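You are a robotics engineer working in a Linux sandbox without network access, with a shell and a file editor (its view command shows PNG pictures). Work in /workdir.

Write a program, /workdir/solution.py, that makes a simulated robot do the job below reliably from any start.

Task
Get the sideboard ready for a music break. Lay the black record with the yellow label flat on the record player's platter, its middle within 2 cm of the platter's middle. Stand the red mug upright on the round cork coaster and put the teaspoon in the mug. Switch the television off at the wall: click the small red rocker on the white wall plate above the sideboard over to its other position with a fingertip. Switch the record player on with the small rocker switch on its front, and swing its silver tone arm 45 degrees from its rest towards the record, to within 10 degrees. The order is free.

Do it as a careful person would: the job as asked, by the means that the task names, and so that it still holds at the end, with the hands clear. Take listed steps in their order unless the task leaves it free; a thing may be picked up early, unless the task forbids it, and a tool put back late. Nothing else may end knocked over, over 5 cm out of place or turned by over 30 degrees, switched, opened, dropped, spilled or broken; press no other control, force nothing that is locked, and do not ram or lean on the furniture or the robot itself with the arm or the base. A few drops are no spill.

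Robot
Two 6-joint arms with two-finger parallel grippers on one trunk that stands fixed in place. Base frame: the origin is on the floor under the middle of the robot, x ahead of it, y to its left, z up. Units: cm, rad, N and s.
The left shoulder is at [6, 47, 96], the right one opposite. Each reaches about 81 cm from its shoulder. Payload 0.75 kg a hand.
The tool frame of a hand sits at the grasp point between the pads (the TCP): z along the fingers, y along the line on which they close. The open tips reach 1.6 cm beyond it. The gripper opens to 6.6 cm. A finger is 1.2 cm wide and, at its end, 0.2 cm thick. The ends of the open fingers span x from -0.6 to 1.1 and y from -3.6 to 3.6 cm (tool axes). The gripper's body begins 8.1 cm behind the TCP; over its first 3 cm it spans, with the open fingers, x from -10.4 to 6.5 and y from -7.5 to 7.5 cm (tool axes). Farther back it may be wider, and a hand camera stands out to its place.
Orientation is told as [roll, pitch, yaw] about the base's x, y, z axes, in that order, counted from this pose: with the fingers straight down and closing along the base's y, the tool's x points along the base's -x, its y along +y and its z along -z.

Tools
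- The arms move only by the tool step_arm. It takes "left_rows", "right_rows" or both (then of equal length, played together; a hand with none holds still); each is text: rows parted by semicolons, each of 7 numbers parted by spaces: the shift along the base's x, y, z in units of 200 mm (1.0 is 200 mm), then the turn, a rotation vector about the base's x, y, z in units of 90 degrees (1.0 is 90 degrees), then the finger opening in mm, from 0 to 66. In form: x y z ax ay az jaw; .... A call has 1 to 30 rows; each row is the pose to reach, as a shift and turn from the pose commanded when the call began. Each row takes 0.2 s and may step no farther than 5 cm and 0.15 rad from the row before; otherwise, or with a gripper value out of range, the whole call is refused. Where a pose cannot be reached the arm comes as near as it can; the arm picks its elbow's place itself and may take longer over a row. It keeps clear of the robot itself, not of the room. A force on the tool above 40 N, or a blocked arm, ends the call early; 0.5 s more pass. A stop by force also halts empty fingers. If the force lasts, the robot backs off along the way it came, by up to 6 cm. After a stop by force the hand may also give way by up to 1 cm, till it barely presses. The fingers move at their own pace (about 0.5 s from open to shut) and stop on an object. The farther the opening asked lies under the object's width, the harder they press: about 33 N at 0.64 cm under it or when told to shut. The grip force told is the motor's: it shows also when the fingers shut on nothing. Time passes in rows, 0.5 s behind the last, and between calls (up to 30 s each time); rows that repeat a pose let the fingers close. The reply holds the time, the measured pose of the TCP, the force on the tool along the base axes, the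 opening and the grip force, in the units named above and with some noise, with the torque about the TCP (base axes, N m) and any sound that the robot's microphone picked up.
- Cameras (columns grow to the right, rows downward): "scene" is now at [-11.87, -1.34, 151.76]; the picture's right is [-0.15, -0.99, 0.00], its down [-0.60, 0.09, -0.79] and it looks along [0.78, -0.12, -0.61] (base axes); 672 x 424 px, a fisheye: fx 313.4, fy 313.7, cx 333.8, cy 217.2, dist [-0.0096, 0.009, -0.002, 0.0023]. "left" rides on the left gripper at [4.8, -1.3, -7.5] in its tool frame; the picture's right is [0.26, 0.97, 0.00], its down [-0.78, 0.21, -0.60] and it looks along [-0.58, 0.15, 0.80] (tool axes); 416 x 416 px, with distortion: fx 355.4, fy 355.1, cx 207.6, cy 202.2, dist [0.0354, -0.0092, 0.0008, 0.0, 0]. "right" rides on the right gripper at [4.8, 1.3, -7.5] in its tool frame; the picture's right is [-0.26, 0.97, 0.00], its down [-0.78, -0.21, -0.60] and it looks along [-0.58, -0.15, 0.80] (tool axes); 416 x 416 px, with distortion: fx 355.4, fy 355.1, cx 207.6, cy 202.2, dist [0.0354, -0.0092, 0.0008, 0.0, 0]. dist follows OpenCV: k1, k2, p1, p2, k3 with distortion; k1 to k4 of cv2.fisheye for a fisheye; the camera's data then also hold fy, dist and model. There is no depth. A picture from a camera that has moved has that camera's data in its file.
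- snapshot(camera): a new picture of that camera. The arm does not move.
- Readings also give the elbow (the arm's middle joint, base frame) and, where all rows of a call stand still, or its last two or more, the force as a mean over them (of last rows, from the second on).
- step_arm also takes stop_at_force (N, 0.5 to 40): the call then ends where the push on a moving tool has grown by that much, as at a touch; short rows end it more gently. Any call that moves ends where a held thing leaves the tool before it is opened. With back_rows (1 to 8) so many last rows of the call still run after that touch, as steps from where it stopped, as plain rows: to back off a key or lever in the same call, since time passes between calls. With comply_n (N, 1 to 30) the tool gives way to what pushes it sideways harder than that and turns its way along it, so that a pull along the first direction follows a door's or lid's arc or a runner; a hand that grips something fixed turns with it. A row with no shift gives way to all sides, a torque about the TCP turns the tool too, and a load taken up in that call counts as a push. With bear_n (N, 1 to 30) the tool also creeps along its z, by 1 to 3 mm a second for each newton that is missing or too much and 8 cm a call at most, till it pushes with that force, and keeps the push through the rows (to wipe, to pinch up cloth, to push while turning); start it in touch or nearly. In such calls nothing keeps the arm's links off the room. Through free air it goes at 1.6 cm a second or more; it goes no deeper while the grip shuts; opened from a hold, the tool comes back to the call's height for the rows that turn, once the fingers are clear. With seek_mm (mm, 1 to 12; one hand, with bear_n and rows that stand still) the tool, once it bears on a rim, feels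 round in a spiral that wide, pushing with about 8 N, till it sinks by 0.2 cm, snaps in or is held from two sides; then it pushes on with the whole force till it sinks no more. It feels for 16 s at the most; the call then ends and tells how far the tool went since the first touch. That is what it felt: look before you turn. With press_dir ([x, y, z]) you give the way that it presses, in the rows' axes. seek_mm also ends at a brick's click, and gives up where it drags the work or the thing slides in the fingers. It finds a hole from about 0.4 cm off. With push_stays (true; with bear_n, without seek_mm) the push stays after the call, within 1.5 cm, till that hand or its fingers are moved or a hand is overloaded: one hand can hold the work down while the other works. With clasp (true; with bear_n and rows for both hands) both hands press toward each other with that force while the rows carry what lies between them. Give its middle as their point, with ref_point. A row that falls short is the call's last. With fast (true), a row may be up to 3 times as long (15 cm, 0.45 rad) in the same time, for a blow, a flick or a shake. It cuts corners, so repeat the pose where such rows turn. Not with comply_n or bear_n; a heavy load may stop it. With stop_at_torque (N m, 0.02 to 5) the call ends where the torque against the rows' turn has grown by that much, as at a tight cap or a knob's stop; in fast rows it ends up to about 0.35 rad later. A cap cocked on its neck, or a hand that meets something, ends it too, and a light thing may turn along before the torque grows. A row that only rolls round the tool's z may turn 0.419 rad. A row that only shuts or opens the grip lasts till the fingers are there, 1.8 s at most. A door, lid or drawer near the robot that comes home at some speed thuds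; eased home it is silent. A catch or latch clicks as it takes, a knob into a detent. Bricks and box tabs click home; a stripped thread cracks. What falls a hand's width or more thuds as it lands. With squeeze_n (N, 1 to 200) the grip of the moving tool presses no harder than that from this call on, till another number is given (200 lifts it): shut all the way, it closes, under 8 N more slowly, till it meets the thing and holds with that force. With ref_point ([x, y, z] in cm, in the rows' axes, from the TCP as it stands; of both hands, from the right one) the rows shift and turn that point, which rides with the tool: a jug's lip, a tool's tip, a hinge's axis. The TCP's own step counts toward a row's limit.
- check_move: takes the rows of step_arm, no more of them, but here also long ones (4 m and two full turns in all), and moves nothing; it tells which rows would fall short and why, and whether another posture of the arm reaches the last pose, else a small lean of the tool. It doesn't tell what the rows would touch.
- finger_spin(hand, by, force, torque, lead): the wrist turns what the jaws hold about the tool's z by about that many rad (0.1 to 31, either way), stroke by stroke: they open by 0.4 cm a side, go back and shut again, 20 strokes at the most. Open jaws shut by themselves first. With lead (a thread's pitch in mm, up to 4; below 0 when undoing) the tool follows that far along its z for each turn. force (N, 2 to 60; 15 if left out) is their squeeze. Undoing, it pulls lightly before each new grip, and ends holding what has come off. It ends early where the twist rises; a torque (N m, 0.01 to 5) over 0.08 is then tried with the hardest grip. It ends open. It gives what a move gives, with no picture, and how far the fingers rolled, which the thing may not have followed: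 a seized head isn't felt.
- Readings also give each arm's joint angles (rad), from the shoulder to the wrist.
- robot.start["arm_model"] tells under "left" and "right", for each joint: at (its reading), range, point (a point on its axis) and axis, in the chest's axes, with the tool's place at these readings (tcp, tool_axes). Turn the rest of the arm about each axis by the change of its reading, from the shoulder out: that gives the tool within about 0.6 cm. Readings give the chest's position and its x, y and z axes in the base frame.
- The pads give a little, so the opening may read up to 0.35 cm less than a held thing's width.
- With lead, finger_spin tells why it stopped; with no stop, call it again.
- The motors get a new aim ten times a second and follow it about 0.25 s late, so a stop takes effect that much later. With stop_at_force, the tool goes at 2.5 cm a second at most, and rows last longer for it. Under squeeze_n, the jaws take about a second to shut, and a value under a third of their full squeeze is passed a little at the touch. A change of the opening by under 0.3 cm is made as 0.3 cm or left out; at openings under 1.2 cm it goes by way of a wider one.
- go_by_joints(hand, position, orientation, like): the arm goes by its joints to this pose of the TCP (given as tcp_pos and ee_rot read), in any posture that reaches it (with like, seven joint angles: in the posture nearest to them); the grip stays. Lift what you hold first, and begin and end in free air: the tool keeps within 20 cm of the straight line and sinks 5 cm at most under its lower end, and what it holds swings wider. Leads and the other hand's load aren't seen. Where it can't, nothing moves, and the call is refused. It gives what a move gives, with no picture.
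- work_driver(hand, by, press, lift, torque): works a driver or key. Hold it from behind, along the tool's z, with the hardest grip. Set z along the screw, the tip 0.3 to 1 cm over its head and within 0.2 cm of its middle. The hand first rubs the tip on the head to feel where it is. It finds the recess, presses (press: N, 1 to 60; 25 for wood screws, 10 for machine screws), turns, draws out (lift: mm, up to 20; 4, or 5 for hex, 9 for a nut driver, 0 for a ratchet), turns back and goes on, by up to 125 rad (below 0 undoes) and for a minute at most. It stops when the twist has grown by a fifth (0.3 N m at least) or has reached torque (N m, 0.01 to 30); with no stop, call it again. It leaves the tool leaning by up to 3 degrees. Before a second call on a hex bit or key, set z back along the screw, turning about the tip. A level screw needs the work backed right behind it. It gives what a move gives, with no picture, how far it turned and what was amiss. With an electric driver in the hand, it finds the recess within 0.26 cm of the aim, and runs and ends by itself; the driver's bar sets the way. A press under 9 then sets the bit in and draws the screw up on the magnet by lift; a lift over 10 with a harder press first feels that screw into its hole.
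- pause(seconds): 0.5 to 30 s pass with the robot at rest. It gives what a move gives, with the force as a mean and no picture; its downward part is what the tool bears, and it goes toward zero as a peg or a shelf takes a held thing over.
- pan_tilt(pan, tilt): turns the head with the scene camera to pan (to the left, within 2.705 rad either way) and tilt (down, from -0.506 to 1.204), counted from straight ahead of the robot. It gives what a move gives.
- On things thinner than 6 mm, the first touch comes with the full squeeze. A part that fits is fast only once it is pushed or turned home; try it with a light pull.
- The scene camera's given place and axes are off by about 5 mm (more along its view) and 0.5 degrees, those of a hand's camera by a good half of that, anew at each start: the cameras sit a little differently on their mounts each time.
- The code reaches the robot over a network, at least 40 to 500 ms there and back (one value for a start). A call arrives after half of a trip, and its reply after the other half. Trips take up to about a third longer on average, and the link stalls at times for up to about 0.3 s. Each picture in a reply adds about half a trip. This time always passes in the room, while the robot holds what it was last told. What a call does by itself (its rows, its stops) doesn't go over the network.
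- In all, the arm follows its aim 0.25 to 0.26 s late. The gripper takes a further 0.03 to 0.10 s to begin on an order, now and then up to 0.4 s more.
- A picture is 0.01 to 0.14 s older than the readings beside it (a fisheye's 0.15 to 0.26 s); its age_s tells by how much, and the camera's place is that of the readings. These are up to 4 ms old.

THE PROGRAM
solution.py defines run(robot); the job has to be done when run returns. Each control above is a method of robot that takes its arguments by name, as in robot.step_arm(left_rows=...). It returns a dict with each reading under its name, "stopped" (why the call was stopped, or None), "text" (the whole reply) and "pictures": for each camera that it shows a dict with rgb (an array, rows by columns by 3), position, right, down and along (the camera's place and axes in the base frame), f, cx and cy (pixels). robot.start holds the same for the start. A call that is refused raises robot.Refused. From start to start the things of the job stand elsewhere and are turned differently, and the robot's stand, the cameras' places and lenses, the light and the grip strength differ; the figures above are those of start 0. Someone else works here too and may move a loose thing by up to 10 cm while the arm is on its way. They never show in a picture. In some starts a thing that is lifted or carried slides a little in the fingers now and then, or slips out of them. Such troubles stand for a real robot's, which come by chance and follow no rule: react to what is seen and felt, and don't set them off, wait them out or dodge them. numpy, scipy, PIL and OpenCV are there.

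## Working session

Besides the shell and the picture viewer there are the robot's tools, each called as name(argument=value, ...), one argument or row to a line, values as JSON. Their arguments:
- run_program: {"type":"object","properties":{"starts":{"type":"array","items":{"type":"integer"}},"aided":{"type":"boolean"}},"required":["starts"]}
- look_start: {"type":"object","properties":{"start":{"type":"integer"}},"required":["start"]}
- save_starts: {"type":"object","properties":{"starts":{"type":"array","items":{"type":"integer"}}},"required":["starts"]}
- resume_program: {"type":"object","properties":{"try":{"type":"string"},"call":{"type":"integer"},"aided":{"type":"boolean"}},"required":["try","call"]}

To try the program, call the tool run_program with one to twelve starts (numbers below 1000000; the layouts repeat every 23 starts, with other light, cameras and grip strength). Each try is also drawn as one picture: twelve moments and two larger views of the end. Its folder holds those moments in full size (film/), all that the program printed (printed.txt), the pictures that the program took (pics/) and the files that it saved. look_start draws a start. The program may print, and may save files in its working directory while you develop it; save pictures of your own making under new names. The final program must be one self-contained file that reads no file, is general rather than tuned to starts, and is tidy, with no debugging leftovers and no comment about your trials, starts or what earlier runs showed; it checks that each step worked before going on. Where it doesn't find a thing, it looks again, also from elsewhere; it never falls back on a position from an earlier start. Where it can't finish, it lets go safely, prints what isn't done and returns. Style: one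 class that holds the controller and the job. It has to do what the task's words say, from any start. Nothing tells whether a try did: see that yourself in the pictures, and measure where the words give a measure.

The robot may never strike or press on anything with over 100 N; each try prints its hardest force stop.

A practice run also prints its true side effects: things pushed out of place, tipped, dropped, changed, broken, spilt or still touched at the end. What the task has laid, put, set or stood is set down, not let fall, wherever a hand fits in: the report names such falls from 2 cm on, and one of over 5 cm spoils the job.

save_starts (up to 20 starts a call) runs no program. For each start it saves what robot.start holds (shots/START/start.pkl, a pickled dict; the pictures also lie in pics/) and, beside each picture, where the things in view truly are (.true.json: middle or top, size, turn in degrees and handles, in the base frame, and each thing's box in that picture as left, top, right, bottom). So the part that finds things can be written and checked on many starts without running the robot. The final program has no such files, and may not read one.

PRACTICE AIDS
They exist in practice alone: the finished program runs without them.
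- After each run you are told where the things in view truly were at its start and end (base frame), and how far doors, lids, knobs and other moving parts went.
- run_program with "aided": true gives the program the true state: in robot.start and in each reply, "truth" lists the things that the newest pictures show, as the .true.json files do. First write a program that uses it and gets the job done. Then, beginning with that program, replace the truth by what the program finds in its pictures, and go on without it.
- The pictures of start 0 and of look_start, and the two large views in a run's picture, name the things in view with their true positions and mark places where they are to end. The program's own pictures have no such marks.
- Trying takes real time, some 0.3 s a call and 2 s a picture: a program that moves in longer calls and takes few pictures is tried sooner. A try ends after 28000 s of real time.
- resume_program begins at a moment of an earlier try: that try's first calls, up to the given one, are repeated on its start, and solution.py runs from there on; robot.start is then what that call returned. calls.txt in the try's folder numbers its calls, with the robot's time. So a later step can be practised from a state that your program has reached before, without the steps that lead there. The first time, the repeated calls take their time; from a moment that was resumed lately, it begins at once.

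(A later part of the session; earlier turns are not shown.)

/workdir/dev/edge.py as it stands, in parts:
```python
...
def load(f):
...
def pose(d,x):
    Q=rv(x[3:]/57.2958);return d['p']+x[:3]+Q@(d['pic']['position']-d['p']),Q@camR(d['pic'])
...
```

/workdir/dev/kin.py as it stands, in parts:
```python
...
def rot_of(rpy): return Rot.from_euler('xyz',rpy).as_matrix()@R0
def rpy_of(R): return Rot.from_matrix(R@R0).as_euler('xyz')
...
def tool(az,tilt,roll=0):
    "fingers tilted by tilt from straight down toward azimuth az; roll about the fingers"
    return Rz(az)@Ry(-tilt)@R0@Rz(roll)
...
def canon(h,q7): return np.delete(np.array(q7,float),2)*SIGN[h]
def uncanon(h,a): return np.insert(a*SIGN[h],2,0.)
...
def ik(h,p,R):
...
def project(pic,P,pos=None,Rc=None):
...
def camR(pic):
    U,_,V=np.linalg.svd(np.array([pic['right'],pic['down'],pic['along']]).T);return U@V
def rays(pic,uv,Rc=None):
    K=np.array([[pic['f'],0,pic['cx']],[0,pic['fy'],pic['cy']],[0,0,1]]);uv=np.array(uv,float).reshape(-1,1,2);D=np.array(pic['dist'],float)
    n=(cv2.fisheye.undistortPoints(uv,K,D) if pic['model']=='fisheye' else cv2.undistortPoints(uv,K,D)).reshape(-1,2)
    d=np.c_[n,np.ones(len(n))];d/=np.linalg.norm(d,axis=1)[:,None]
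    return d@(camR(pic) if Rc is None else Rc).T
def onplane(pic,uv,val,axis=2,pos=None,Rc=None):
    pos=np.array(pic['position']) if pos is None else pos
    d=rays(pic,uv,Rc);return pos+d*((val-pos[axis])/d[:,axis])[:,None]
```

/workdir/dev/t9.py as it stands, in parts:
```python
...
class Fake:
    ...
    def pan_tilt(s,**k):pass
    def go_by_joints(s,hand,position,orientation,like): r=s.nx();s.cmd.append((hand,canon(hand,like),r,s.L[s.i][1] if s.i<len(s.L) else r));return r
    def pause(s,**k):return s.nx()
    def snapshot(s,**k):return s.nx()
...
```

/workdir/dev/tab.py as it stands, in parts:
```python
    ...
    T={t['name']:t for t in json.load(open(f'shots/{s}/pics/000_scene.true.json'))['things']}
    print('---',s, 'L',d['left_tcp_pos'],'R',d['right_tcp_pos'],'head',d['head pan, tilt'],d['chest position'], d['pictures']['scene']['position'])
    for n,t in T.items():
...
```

View /workdir/dev/s.png

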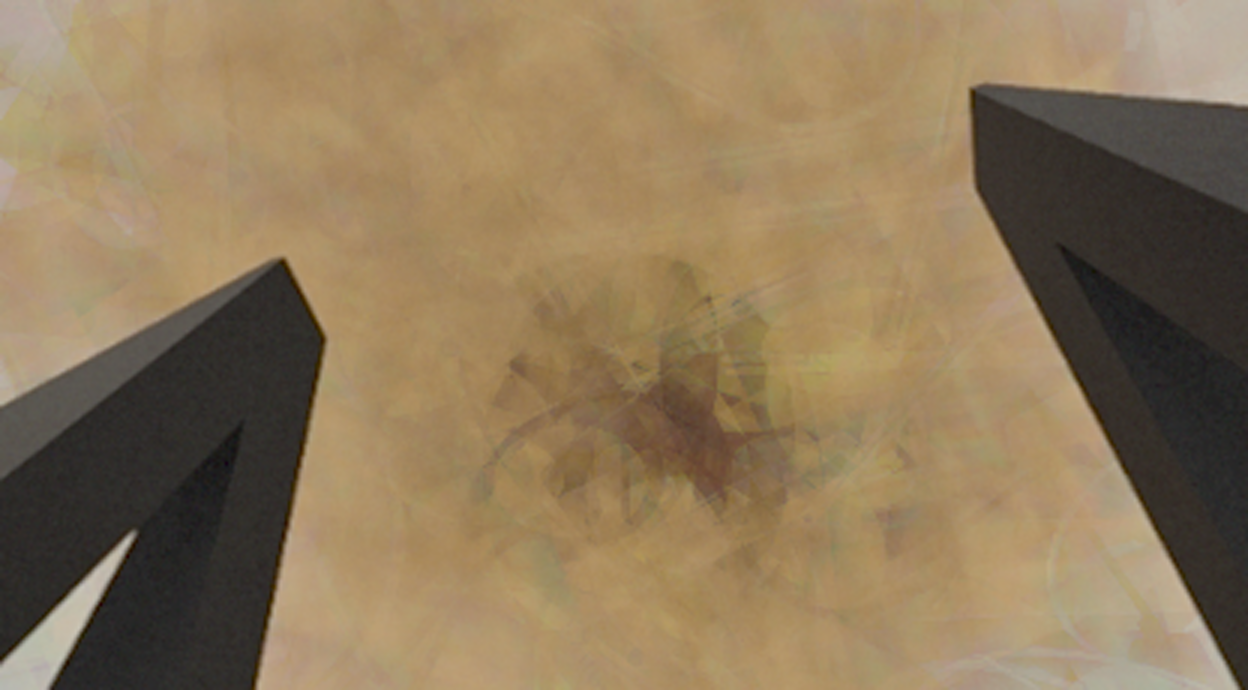

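```bash
cd /workdir/dev; cat > t10.py <<'E'
from edge import *
D,g=pickle.load(open('edge3.pkl','rb'))
d=D[0];R=d['R'];pic=dict(d['pic']);Rc=R.T@camR(pic);c=np.array([4.8,1.3,-7.5])
print(Rc.T.round(4))
S=[d for d in D if d['s']==0 and d['h']=='right'];print('mount',np.mean([d['R'].T@(d['pic']['position']-d['p']) for d in S],0))
px=lambda p:(np.array(p,float)+.5)/3-.5+[0,70]
uv=px([(284,259),(326,340),(970,89),(975,187)]);P=np.array([[.6,-3.3,1.6],[-.6,-3.3,1.6],[.6,3.3,1.6],[-.6,3.3,1.6]])
print(project(pic,P,c,Rc),uv)
s=least_squares(lambda x:(project(pic,P*[x[3],1,1],c+x[:3],Rc)-uv).ravel(),[0,0,0,1]);print(s.x,s.fun);c=c+s.x[:3]
print('B',onplane(pic,px([(255,690)]),-3.3,1,c,Rc),onplane(pic,px([(1243,690)]),3.3,1,c,Rc))
print('pad+x edge',onplane(pic,px([(0,480)]),-3.3,1,c,Rc),onplane(pic,px([(1247,212)]),3.3,1,c,Rc))
print('hole apex',onplane(pic,px([(243,420)]),-3.3,1,c,Rc),onplane(pic,px([(1057,242)]),3.3,1,c,Rc))
r=rays(pic,px([(278,259),(0,407),(987,84),(1247,106)]),Rc);n1=np.cross(r[0],r[1]);n2=np.cross(r[2],r[3])
for z in(1.6,0,-2): print('C',z,np.linalg.solve([[n1[0],-n1[1]],n2[:2]],[n1@c-n1[2]*z,n2@c-n2[2]*z]))
# rectified views
def rect(d,o,u,v,W,H,k):
    X=np.array(o)+np.arange(H)[:,None,None]/k*np.array(v)+np.arange(W)[None,:,None]/k*np.array(u)
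    uv=project(d['pic'],X.reshape(-1,3),*pose(d,d['x'])).astype(np.float32).reshape(H,W,2)
    im=cv2.remap(d['pic']['rgb'],uv[...,0],uv[...,1],cv2.INTER_CUBIC);return (255*(im[...,::-1]/255)**.6).astype(np.uint8)
def best(P,n,S=D,mind=0):
    o=[]
    for d in S:
        pos,Rc=pose(d,d['x']);uv=project(d['pic'],P,pos,Rc)
        if d['n']>60 and ((P-pos)@Rc[:,2]).min()>0 and uv.min()>3 and uv.max()<412 and ((uv[:,1]<100)|((uv[:,0]>110)&(uv[:,0]<320))).all(): o.append((np.linalg.norm(P[0]-pos),len(o),d))
    return [x[2] for x in sorted(o)[:n]]
L0=[d for d in D if d['s'] in(0,23,46)];out=[]
a=np.radians(-102);u=np.array([-np.sin(a),np.cos(a),0]);v=np.array([np.cos(a),np.sin(a),0]);c=np.array([40.6,-33,69.3])
for st,c,a in((4,[44.8,-27.3,69.3],-113),(3,[44.8,-25.1,69.3],-52),(8,[40.5,-30.7,69.3],-91),(5,[40.9,-35.1,69.3],-98)):
    a=np.radians(a);u=np.array([-np.sin(a),np.cos(a),0]);v=np.array([np.cos(a),np.sin(a),0]);c=np.array(c)
    for d in best(np.array([c,c+6*u,c-6*u]),2,[d for d in D if d['s']==st]):
        im=rect(d,c-7.5*u-2*v,u,v,600,160,40);im[::40,::8]=(0,255,0);im[::8,20::40]=(0,255,0);out.append(im)
out=out[:4]
o2=[]
for d in best(np.array([[45,0,78],[63,0,78]]),40)[::10][:4]:
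    im=rect(d,[42,2.66,77.7],[1,0,0],[0,-1,0],720,160,30);im[20::30,::6]=(0,255,0);im[::6,::30]=(0,255,0);o2.append(im);print(pose(d,d['x'])[0])
cv2.imwrite('s.png',np.hstack([np.vstack((out*4)[:4]),np.vstack((o2*4)[:4])]))
E
python3 t10.py
```

```text
[[-0.26  0.97  0.  ]
 [-0.78 -0.21 -0.6 ]
 [-0.57 -0.15  0.8 ]]
mount [ 4.81  1.27 -7.44]
[[ 93.02 161.2 ]
 [110.2  193.59]
 [322.31 104.74]
 [325.32 144.36]] [[ 94.33 156.  ]
 [108.33 183.  ]
 [323.    99.33]
 [324.67 132.  ]]
[-0.2  -0.05 -0.13  0.81] [-0.01  0.07 -0.   -0.15 -0.36 -0.03  0.4   0.09]
B [[-1.25 -3.3  -2.25]] [[-0.97  3.3  -3.8 ]]
pad+x edge [[ 1.58 -3.3  -2.9 ]] [[ 1.85  3.3  -3.41]]
hole apex [[ 0.08 -3.3  -0.46]] [[ 0.24  3.3  -0.78]]
C 1.6 [0.46 3.54]
C 0 [0.86 4.  ]
C -2 [1.36 4.57]
[46.65 -2.44 98.95]
[ 34.48 -13.42 100.61]
[ 39.41   7.98 106.03]
[ 28.5  -12.14 101.35]
```

View /workdir/dev/s.png

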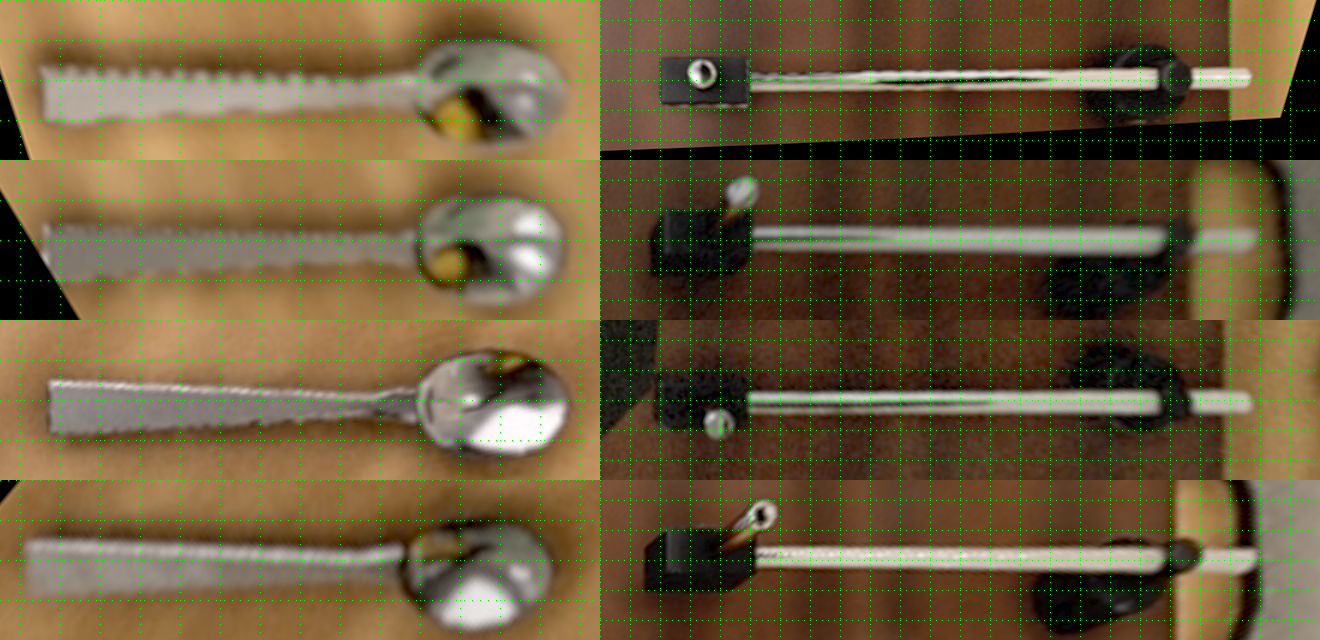

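```bash
cd /workdir/dev
cat > x3.py <<'E'
LOG=[]
def run(robot):
    last=[robot.start]
    def gj(h,p,R):
        s=ik(h,p,R); a0=canon(h,last[0][h+'_joint angles'])
        if not s: print('no ik',p); return False
        a=min(s,key=lambda a:np.abs(a-a0).sum())
        try: last[0]=robot.go_by_joints(hand=h,position=list(map(float,p)),orientation=list(map(float,rpy_of(R))),like=list(map(float,uncanon(h,a))))
        except robot.Refused as e: print('refused',p,e); return False
        return True
    gj('left',[25,60,105],tool(0.5,0.3))
    robot.pan_tilt(pan=-0.9,tilt=0.35)
    for p,R in [([25,-22,138],tool(0.9,1.57,r)) for r in (0,0.6,1.57,2.2,2.9)]+[([8,-25,138],tool(2.3,2.0,0))]:
        if gj('right',p,R):
            last[0]=robot.pause(seconds=0.5);LOG.append((last[0],robot.snapshot(camera='scene')['pictures']['scene']))
    pickle.dump(LOG,open('log.pkl','wb'))
E
cat kin.py x3.py > ../solution.py
```

```text
(no output)
```

run_program(
  starts=[3],
)

```text
start 3: the program ran to its end; ended at 19 s after 18 calls; force stops 0; side effects: none; picture: runs/007_start3/film.png
truly, at the start (base frame, cm): sea songs record middle [60.0, -31.0, 78.1], turned 90.0 degrees; record player platter top [52.4, 16.0, 76.4], turned 90.0 degrees; red mug middle [39.5, -50.4, 73.5], turned -7.0 degrees; cork coaster middle [51.9, -11.9, 69.3], turned 4.0 degrees; teaspoon middle [44.8, -25.1, 69.3], turned -52.0 degrees; television fused spur switch middle [75.4, -29.3, 96.8], turned to 12.0 degrees (shut -12.0, open 12.0); record player switch middle [38.9, 0.0, 72.4], turned to -12.0 degrees (shut -12.0, open 12.0); tone arm middle [50.9, 0.0, 77.7], turned to 0.0 degrees (shut 0.0, open 55.0); platter middle [52.4, 16.0, 75.8], turned to 0.0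 degrees (shut 0.0, open 360.0); record player middle [52.4, 12.0, 72.9], turned -90.0 degrees
truly, at the end (base frame, cm): sea songs record middle [60.0, -31.0, 78.1], turned 90.0 degrees; record player platter top [52.4, 16.0, 76.4], turned 90.0 degrees; red mug middle [39.5, -50.4, 73.5], turned -7.0 degrees; cork coaster middle [51.9, -11.9, 69.3], turned 4.0 degrees; teaspoon middle [44.8, -25.1, 69.3], turned -52.0 degrees; television fused spur switch middle [75.4, -29.3, 96.8], turned to 12.0 degrees (shut -12.0, open 12.0); record player switch middle [38.9, 0.0, 72.4], turned to -12.0 degrees (shut -12.0, open 12.0); tone arm middle [50.9, 0.0, 77.7], turned to 0.0 degrees (shut 0.0, open 55.0)
truly, parts that move: television fused spur switch turns from -12 (shut) to 12 (open) degrees: 12 at the start, 12 to 12 on the way, 12 at the end; record player switch turns from -12 (shut) to 12 (open) degrees: -12 at the start, -12 to -12 on the way, -12 at the end; tone arm turns from 0 (shut) to 55 (open) degrees: 0 at the start, 0 to 0 on the way, 0 at the end; platter turns from 0 (shut) to 360 (open) degrees: 0 at the start, 0 to 0 on the way, 0 at the end
refused [8, -25, 138] it found no way there; nothing moved
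```

```bash
cd /workdir/dev; cat > t11.py <<'E'
from kin import *
L=pickle.load(open('../runs/007_start3/log.pkl','rb'));out=[]
for (r,pic),pl in zip(L[:5],'xxyyx'):
    p=np.array(r['right_tcp_pos']);R=rot_of(r['right_ee_rot']);k=16
    print((R.T@(pic['position']-p)).round(1))
    z=np.arange(-24,3,1/k);u=np.arange(-13,11,1/k)
    X=p+z[None,:,None]*R[:,2]+u[:,None,None]*R[:,0 if pl=='x' else 1] if False else None
    e=R.T@(pic['position']-p);ax=0 if abs(e[1])>abs(e[0]) else 1
    X=p+z[None,:,None]*R[:,2]+u[:,None,None]*R[:,ax]
    uv=project(pic,X.reshape(-1,3)).astype(np.float32).reshape(*X.shape[:2],2)
    im=cv2.remap(pic['rgb'],uv[...,0],uv[...,1],cv2.INTER_CUBIC);im=(255*(im[...,::-1]/255)**.5).astype(np.uint8).copy()
    im[k::2*k,::4]=(0,255,0);im[::4,::2*k]=(0,255,0);im[13*k,::2]=(0,0,255);im[::2,24*k]=(0,0,255)
    cv2.putText(im,'xy'[ax],(5,20),0,.7,(255,0,0),2);out.append(im)
out=(out*2)[:6]
cv2.imwrite('s.png',np.vstack([np.hstack(out[:3]),np.hstack(out[3:])]))
E
python3 t11.py
```

```text
[-17.1  40.  -14.7]
[  8.5  42.7 -14.6]
[ 40.   17.1 -14.7]
[ 42.5  -9.5 -14.3]
[ 26.2 -34.8 -14.5]
```

View /workdir/dev/s.png

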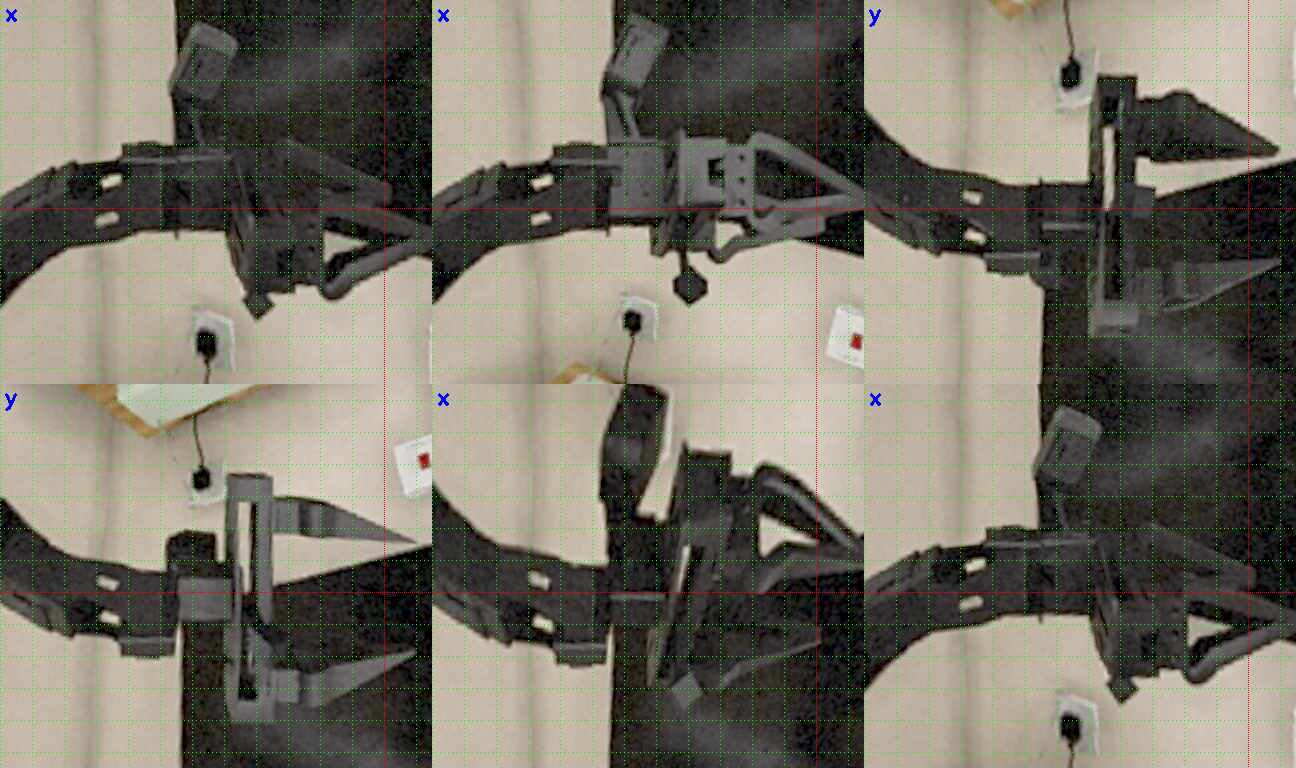

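```bash
cd /workdir; ls; ls dev; cat dev/kin.py; cat dev/edge.py
```

```text
dev
pics
runs
shots
solution.py
start0
edge.pkl
edge.py
edge2.pkl
edge3.pkl
kin.py
m0.png
m1.png
m2.png
m3.png
mont.py
s.png
sheet.py
t1.py
t10.py
t11.py
t2.py
t3.py
t4.py
t5.py
t6.py
t7.py
t8.py
t9.py
tab.py
x1.py
x2.py
x3.py
import numpy as np, cv2, pickle, time
from scipy.spatial.transform import Rotation as Rot
R0=np.diag([-1.,1,-1])
def rot_of(rpy): return Rot.from_euler('xyz',rpy).as_matrix()@R0
def rpy_of(R): return Rot.from_matrix(R@R0).as_euler('xyz')
def rv(v): return Rot.from_rotvec(v).as_matrix()
def logR(R): return Rot.from_matrix(R).as_rotvec()
def Rz(a): c,s=np.cos(a),np.sin(a); return np.array([[c,-s,0],[s,c,0],[0,0,1.]])
def Ry(a): c,s=np.cos(a),np.sin(a); return np.array([[c,0,s],[0,1.,0],[-s,0,c]])
def Rx(a): c,s=np.cos(a),np.sin(a); return np.array([[1.,0,0],[0,c,-s],[0,s,c]])
def tool(az,tilt,roll=0):
    "fingers tilted by tilt from straight down toward azimuth az; roll about the fingers"
    return Rz(az)@Ry(-tilt)@R0@Rz(roll)
def poe(m,q,chest=np.array([0,0,96.])):
    p=np.array(m['tcp'],float);R=np.array(m['tool_axes']).T
    for i in range(6,-1,-1):
        a=np.array(m['axis'][i],float)
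        if not a.any(): continue
        Q=rv(a/np.linalg.norm(a)*(q[i]-m['at'][i]));c=np.array(m['point'][i])
        p=c+Q@(p-c);R=Q@R
    return p+chest,R
SIGN={'right':np.array([1,1,1,1,1,1.]),'left':np.array([-1,1,1,-1,1,-1.])}
SH={'right':np.array([6,-47,96.]),'left':np.array([6,47,96.])}
G2T=np.array([[0,0,1.],[0,1,0],[-1,0,0]])
UP=np.array([5.955,0,30.]);FA=30.;TL=20.
LO=np.array([-3.054,-1.815,0.035,-3.054,-1.833,-3.054]);HI=np.array([3.054,1.222,3.107,3.054,2.199,3.054])
def canon(h,q7): return np.delete(np.array(q7,float),2)*SIGN[h]
def uncanon(h,a): return np.insert(a*SIGN[h],2,0.)
def fk(h,a,full=False):
    A=Rz(a[0])@Ry(a[1]); e=SH[h]+A@UP
    B=A@Ry(a[2]-np.pi/2); w=e+B[:,0]*FA
    G=B@Rx(a[3])@Ry(a[4])@Rx(a[5])
    if full: return w+G[:,0]*TL,G@G2T,e,w
    return w+G[:,0]*TL,G@G2T
def ik(h,p,R):
    w=np.array(p)-R[:,2]*TL-SH[h]
    a0=np.arctan2(w[1],w[0]);r=np.hypot(w[0],w[1]);d=np.hypot(r,w[2]);U=np.linalg.norm(UP);off=np.arctan2(UP[0],UP[2])
    if d>=U+FA-1e-6: return []
    al=np.arccos((U*U+d*d-FA*FA)/(2*U*d));be=np.arccos((U*U+FA*FA-d*d)/(2*U*FA))
    a1=np.pi/2-off-np.arctan2(w[2],r)-al;a2=np.pi-be+off
    M=(Rz(a0)@Ry(a1+a2-np.pi/2)).T@R@G2T.T
    out=[]
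    for s in (1,-1):
        a4=s*np.arccos(np.clip(M[0,0],-1,1))
        a3=np.arctan2(s*M[1,0],-s*M[2,0]);a5=np.arctan2(s*M[0,1],s*M[0,2])
        a=np.array([a0,a1,a2,a3,a4,a5])
        if (a>LO).all() and (a<HI).all(): out.append(a)
    return out
def project(pic,P,pos=None,Rc=None):
    pos=np.array(pic['position']) if pos is None else pos
    Rc=camR(pic) if Rc is None else Rc
    c=(np.atleast_2d(P)-pos)@Rc; k=pic['dist']
    if pic['model']=='fisheye':
        r=np.hypot(c[:,0],c[:,1])+1e-12;t=np.arctan2(r,c[:,2]);t2=t*t
        s=t*(1+t2*(k[0]+t2*(k[1]+t2*(k[2]+t2*k[3]))))/r;x=c[:,0]*s;y=c[:,1]*s
    else:
        z=np.maximum(c[:,2],1e-3);a=c[:,0]/z;b=c[:,1]/z;r2=np.minimum(a*a+b*b,2.);s=1+r2*(k[0]+r2*(k[1]+r2*k[4]))
        x=a*s+2*k[2]*a*b+k[3]*(r2+2*a*a);y=b*s+k[2]*(r2+2*b*b)+2*k[3]*a*b
    return np.stack([pic['cx']+pic['f']*x,pic['cy']+pic['fy']*y],1)
def camR(pic):
    U,_,V=np.linalg.svd(np.array([pic['right'],pic['down'],pic['along']]).T);return U@V
def rays(pic,uv,Rc=None):
    K=np.array([[pic['f'],0,pic['cx']],[0,pic['fy'],pic['cy']],[0,0,1]]);uv=np.array(uv,float).reshape(-1,1,2);D=np.array(pic['dist'],float)
    n=(cv2.fisheye.undistortPoints(uv,K,D) if pic['model']=='fisheye' else cv2.undistortPoints(uv,K,D)).reshape(-1,2)
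    d=np.c_[n,np.ones(len(n))];d/=np.linalg.norm(d,axis=1)[:,None]
    return d@(camR(pic) if Rc is None else Rc).T
def onplane(pic,uv,val,axis=2,pos=None,Rc=None):
    pos=np.array(pic['position']) if pos is None else pos
    d=rays(pic,uv,Rc);return pos+d*((val-pos[axis])/d[:,axis])[:,None]
from kin import *
from scipy.optimize import least_squares
from scipy import ndimage as ndi
import sys
np.set_printoptions(precision=2,suppress=True,linewidth=200)
def load(f):
    L=pickle.load(open(f,'rb'));out=[]
    for n,r in L:
        if 't' in r:last=r
        if n=='snap':
            (h,pic),=r['pictures'].items()
            if h=='scene': continue
            out.append(dict(h=h,pic=pic,a=canon(h,last[h+'_joint angles']),p=np.array(last[h+'_tcp_pos']),R=rot_of(last[h+'_ee_rot']),F=np.array(last[h+'_ft_force']),T=np.array(last[h+'_ft_torque'])))
    return out
G=dict(lab=4.2,mat=6.6,ptop=75.,pl=29.,pr=-5.,pb=65.4,back=77.4,front=33.4,left=39.,rw=.6,rh=1.1,tvz=112.,cork=4.7,rec=8.6)
def model(g):
    "points, direction toward the darker side, name"
    P=[];N=[];T=[];W=[]
    def circ(c,r,s,n,w):
        t=np.linspace(0,2*np.pi,n,endpoint=False);u=np.c_[np.cos(t),np.sin(t),0*t]
        P.append(np.array(c)+r*u);N.append(s*u);T.append(np.cross([0,0,1],u));W.extend([w]*n)
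    def line(a,b,dark,n,w):
        a,b=np.array(a,float),np.array(b,float);P.append(np.linspace(a,b,n));N.append(np.tile(dark,(n,1)));T.append(np.tile((b-a)/np.linalg.norm(b-a),(n,1)));W.extend([w]*n)
    circ([60,-31,78.2],g['lab'],1,30,'lab');circ([60,-31,78.1],g['rec'],-1,50,'rec');circ([52.4,16,76.4],g['mat'],-1,40,'mat');circ([65.4,-14,69.3],g['cork'],-1,30,'cork')
    line([41,g['pl'],g['ptop']],[64,g['pl'],g['ptop']],[0,-1,0],15,'pl')
    line([g['pb'],-3,g['ptop']],[g['pb'],27,g['ptop']],[-1,0,0],20,'pb')
    line([41,g['pr'],g['ptop']],[64,g['pr'],g['ptop']],[0,1,0],15,'pr')
    line([g['back'],36,69],[g['back'],-42,69],[-1,0,0],40,'back')
    line([g['front'],36,69],[g['front'],-60,69],[1,0,0],40,'front')
    line([36,g['left'],69],[75,g['left'],69],[0,-1,0],15,'left')
    for s in(-1,1):
        line([75.1,-29.3+s*g['rw'],96.2],[75.1,-29.3+s*g['rw'],97.4],[0,-s,0],4,'rw')
        line([75.1,-29.6,96.8+s*g['rh']],[75.1,-29,96.8+s*g['rh']],[0,0,-s],3,'rh')
    return np.vstack(P),np.vstack(N).astype(float),np.vstack(T),np.array(W)
def visible(P,W,pos):
    ok=np.ones(len(P),bool)
    ok[(W=='pl')&(pos[1]>28)]=False;ok[(W=='pr')&(pos[1]<-4)]=False
    d=pos-P;t=(78.1-P[:,2])/d[:,2];X=P+d*t[:,None];ok&=~((t>0.02)&(np.hypot(X[:,0]-60,X[:,1]+31)<9.3))
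    t=(75-P[:,2])/d[:,2];X=P+d*t[:,None];ok&=~((t>0.02)&(abs(X[:,0]-52.4)<13.5)&(abs(X[:,1]-12)<17.5))
    return ok
def samp(im,uv): return ndi.map_coordinates(im,[uv[...,1],uv[...,0]],order=1,mode='nearest')
def geom(pic,P,N,T,pos,Rc):
    uv=project(pic,P,pos,Rc);t=project(pic,P+.05*T,pos,Rc)-uv;n=np.c_[-t[:,1],t[:,0]];n/=np.linalg.norm(n,axis=1)[:,None]+1e-9
    n*=np.sign(((project(pic,P+.05*N,pos,Rc)-uv)*n).sum(1))[:,None]
    return uv,n
def pose(d,x):
    Q=rv(x[3:]/57.2958);return d['p']+x[:3]+Q@(d['pic']['position']-d['p']),Q@camR(d['pic'])
def match(d,x,M,w):
    P,N,T,W=M;pic=d['pic'];pos,Rc=pose(d,x);uv,n=geom(pic,P,N,T,pos,Rc)
    ok=visible(P,W,pos)&((P-pos)@Rc[:,2]>5)&(uv.min(1)>4)&(uv.max(1)<411);ok&=samp(d['free'],uv)>.5
    s=np.arange(-w,w+.01,.5);pts=uv[:,None]+s[None,:,None]*n[:,None]
    g=np.where(np.isin(W,['back','front','left','rw','rh'])[:,None],samp(d['S'],pts-n[:,None])-samp(d['S'],pts+n[:,None]),samp(d['L'],pts-n[:,None])-samp(d['L'],pts+n[:,None]))*samp(d['free'],pts)
    g=np.where((W=='cork')[:,None],(samp(d['L'],pts-3*n[:,None])+samp(d['L'],pts+3*n[:,None]))/2-samp(d['L'],pts),g)
    k=g.argmax(1);i=np.arange(len(k));ok&=(g[i,k]>8)&(k>0)&(k<len(s)-1);k=np.clip(k,1,len(s)-2)
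    a,b,c=g[i,k-1],g[i,k],g[i,k+1];off=s[k]+.25*(a-c)/(a-2*b+c-1e-9)
    return np.nonzero(ok)[0],(uv+off[:,None]*n)[ok],n[ok]
def res(d,x,P,m):
    i,uv,n=m;return ((project(d['pic'],P[i],*pose(d,x))-uv)*n).sum(1)
def refine(d,x,M,ws=(20,14,8,4,3),x0=np.zeros(6)):
    for w in ws:
        m=match(d,x,M,w)
        x=least_squares(lambda x:np.r_[res(d,x,M[0],m),(x[:3]-x0[:3])/1.,(x[3:]-x0[3:])/4],x,loss='cauchy',f_scale=w/4).x
    r=res(d,x,M[0],m);return x,m,(abs(r)<1).sum()
def search(d,M):
    P,N,T,W=M;pic=d['pic'];B=cv2.GaussianBlur(np.log(d['L']+20),(0,0),4);gx=cv2.Sobel(B,-1,1,0)*d['free'];gy=cv2.Sobel(B,-1,0,1)*d['free']
    out=[]
    g=np.arange(-7.5,7.6,1.5)
    for e in np.array(np.meshgrid(g,g,g[1:-1:2])).reshape(3,-1).T:
        x=np.r_[0,0,0,camR(pic)@e];pos,Rc=pose(d,x);uv=project(pic,P,pos,Rc)
        if not out: _,n=geom(pic,P,N,T,*pose(d,np.zeros(6)));ok=visible(P,W,pos)&((P-pos)@Rc[:,2]>5)
        o=ok&(uv.min(1)>0)&(uv.max(1)<415)
        out.append((np.minimum(-(samp(gx,uv[o])*n[o,0]+samp(gy,uv[o])*n[o,1]),.5).sum(),x))
    out.sort(key=lambda a:-a[0]);return [o[1] for o in out[:3]]
def prep(D):
    for h in('left','right'):
        S=[d for d in D if d['h']==h]
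        m=np.percentile([d['pic']['rgb'].max(2) for d in S],85,axis=0)
        free=1-cv2.dilate(cv2.morphologyEx((m<55).astype(np.uint8),cv2.MORPH_OPEN,np.ones((5,5))),np.ones((13,13)))
        for d in S: d['free']=free.astype(np.float32);d['L']=cv2.GaussianBlur(d['pic']['rgb'].astype(np.float32)@np.float32([.25,.55,.2]),(0,0),.8);c=cv2.GaussianBlur(d['pic']['rgb'].astype(np.float32),(0,0),1);d['S']=200*c[...,2]/(c[...,0]+5)
def draw(d,x,M):
    im=(255*(d['pic']['rgb'][:,:,::-1]/255)**.7).astype(np.uint8).copy();pos,Rc=pose(d,x);P=M[0]
    for u in project(d['pic'],P[visible(P,M[3],pos)&((P-pos)@Rc[:,2]>5)],pos,Rc): cv2.circle(im,tuple(np.round(u).astype(int)),1,(0,255,0),-1)
    return im
if __name__=='__main__':
  ALL=[]
  for s in (0,23,46):
    D=load(f'../runs/005_start{s}/log.pkl');prep(D);M=model(G)
    for d in D:
        d['x'],d['m'],d['n']=max([refine(d,x,M) for x in search(d,M)],key=lambda o:o[2]);d['s']=s
        if 0:print(d['h'][0],d['a'],'dp',d['x'][:3],'rot',d['x'][3:],'tool',d['R'].T@d['x'][3:],len(d['m'][0]),d['n'])
    ALL+=D
  pickle.dump(ALL,open('edge.pkl','wb'))
  ims=[draw(d,d['x'],M) for d in ALL[:40:3][:12]];cv2.imwrite('s.png',cv2.resize(np.vstack([np.hstack(ims[i:i+4]) for i in(0,4,8)]),None,fx=.85,fy=.85,interpolation=cv2.INTER_AREA))
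```

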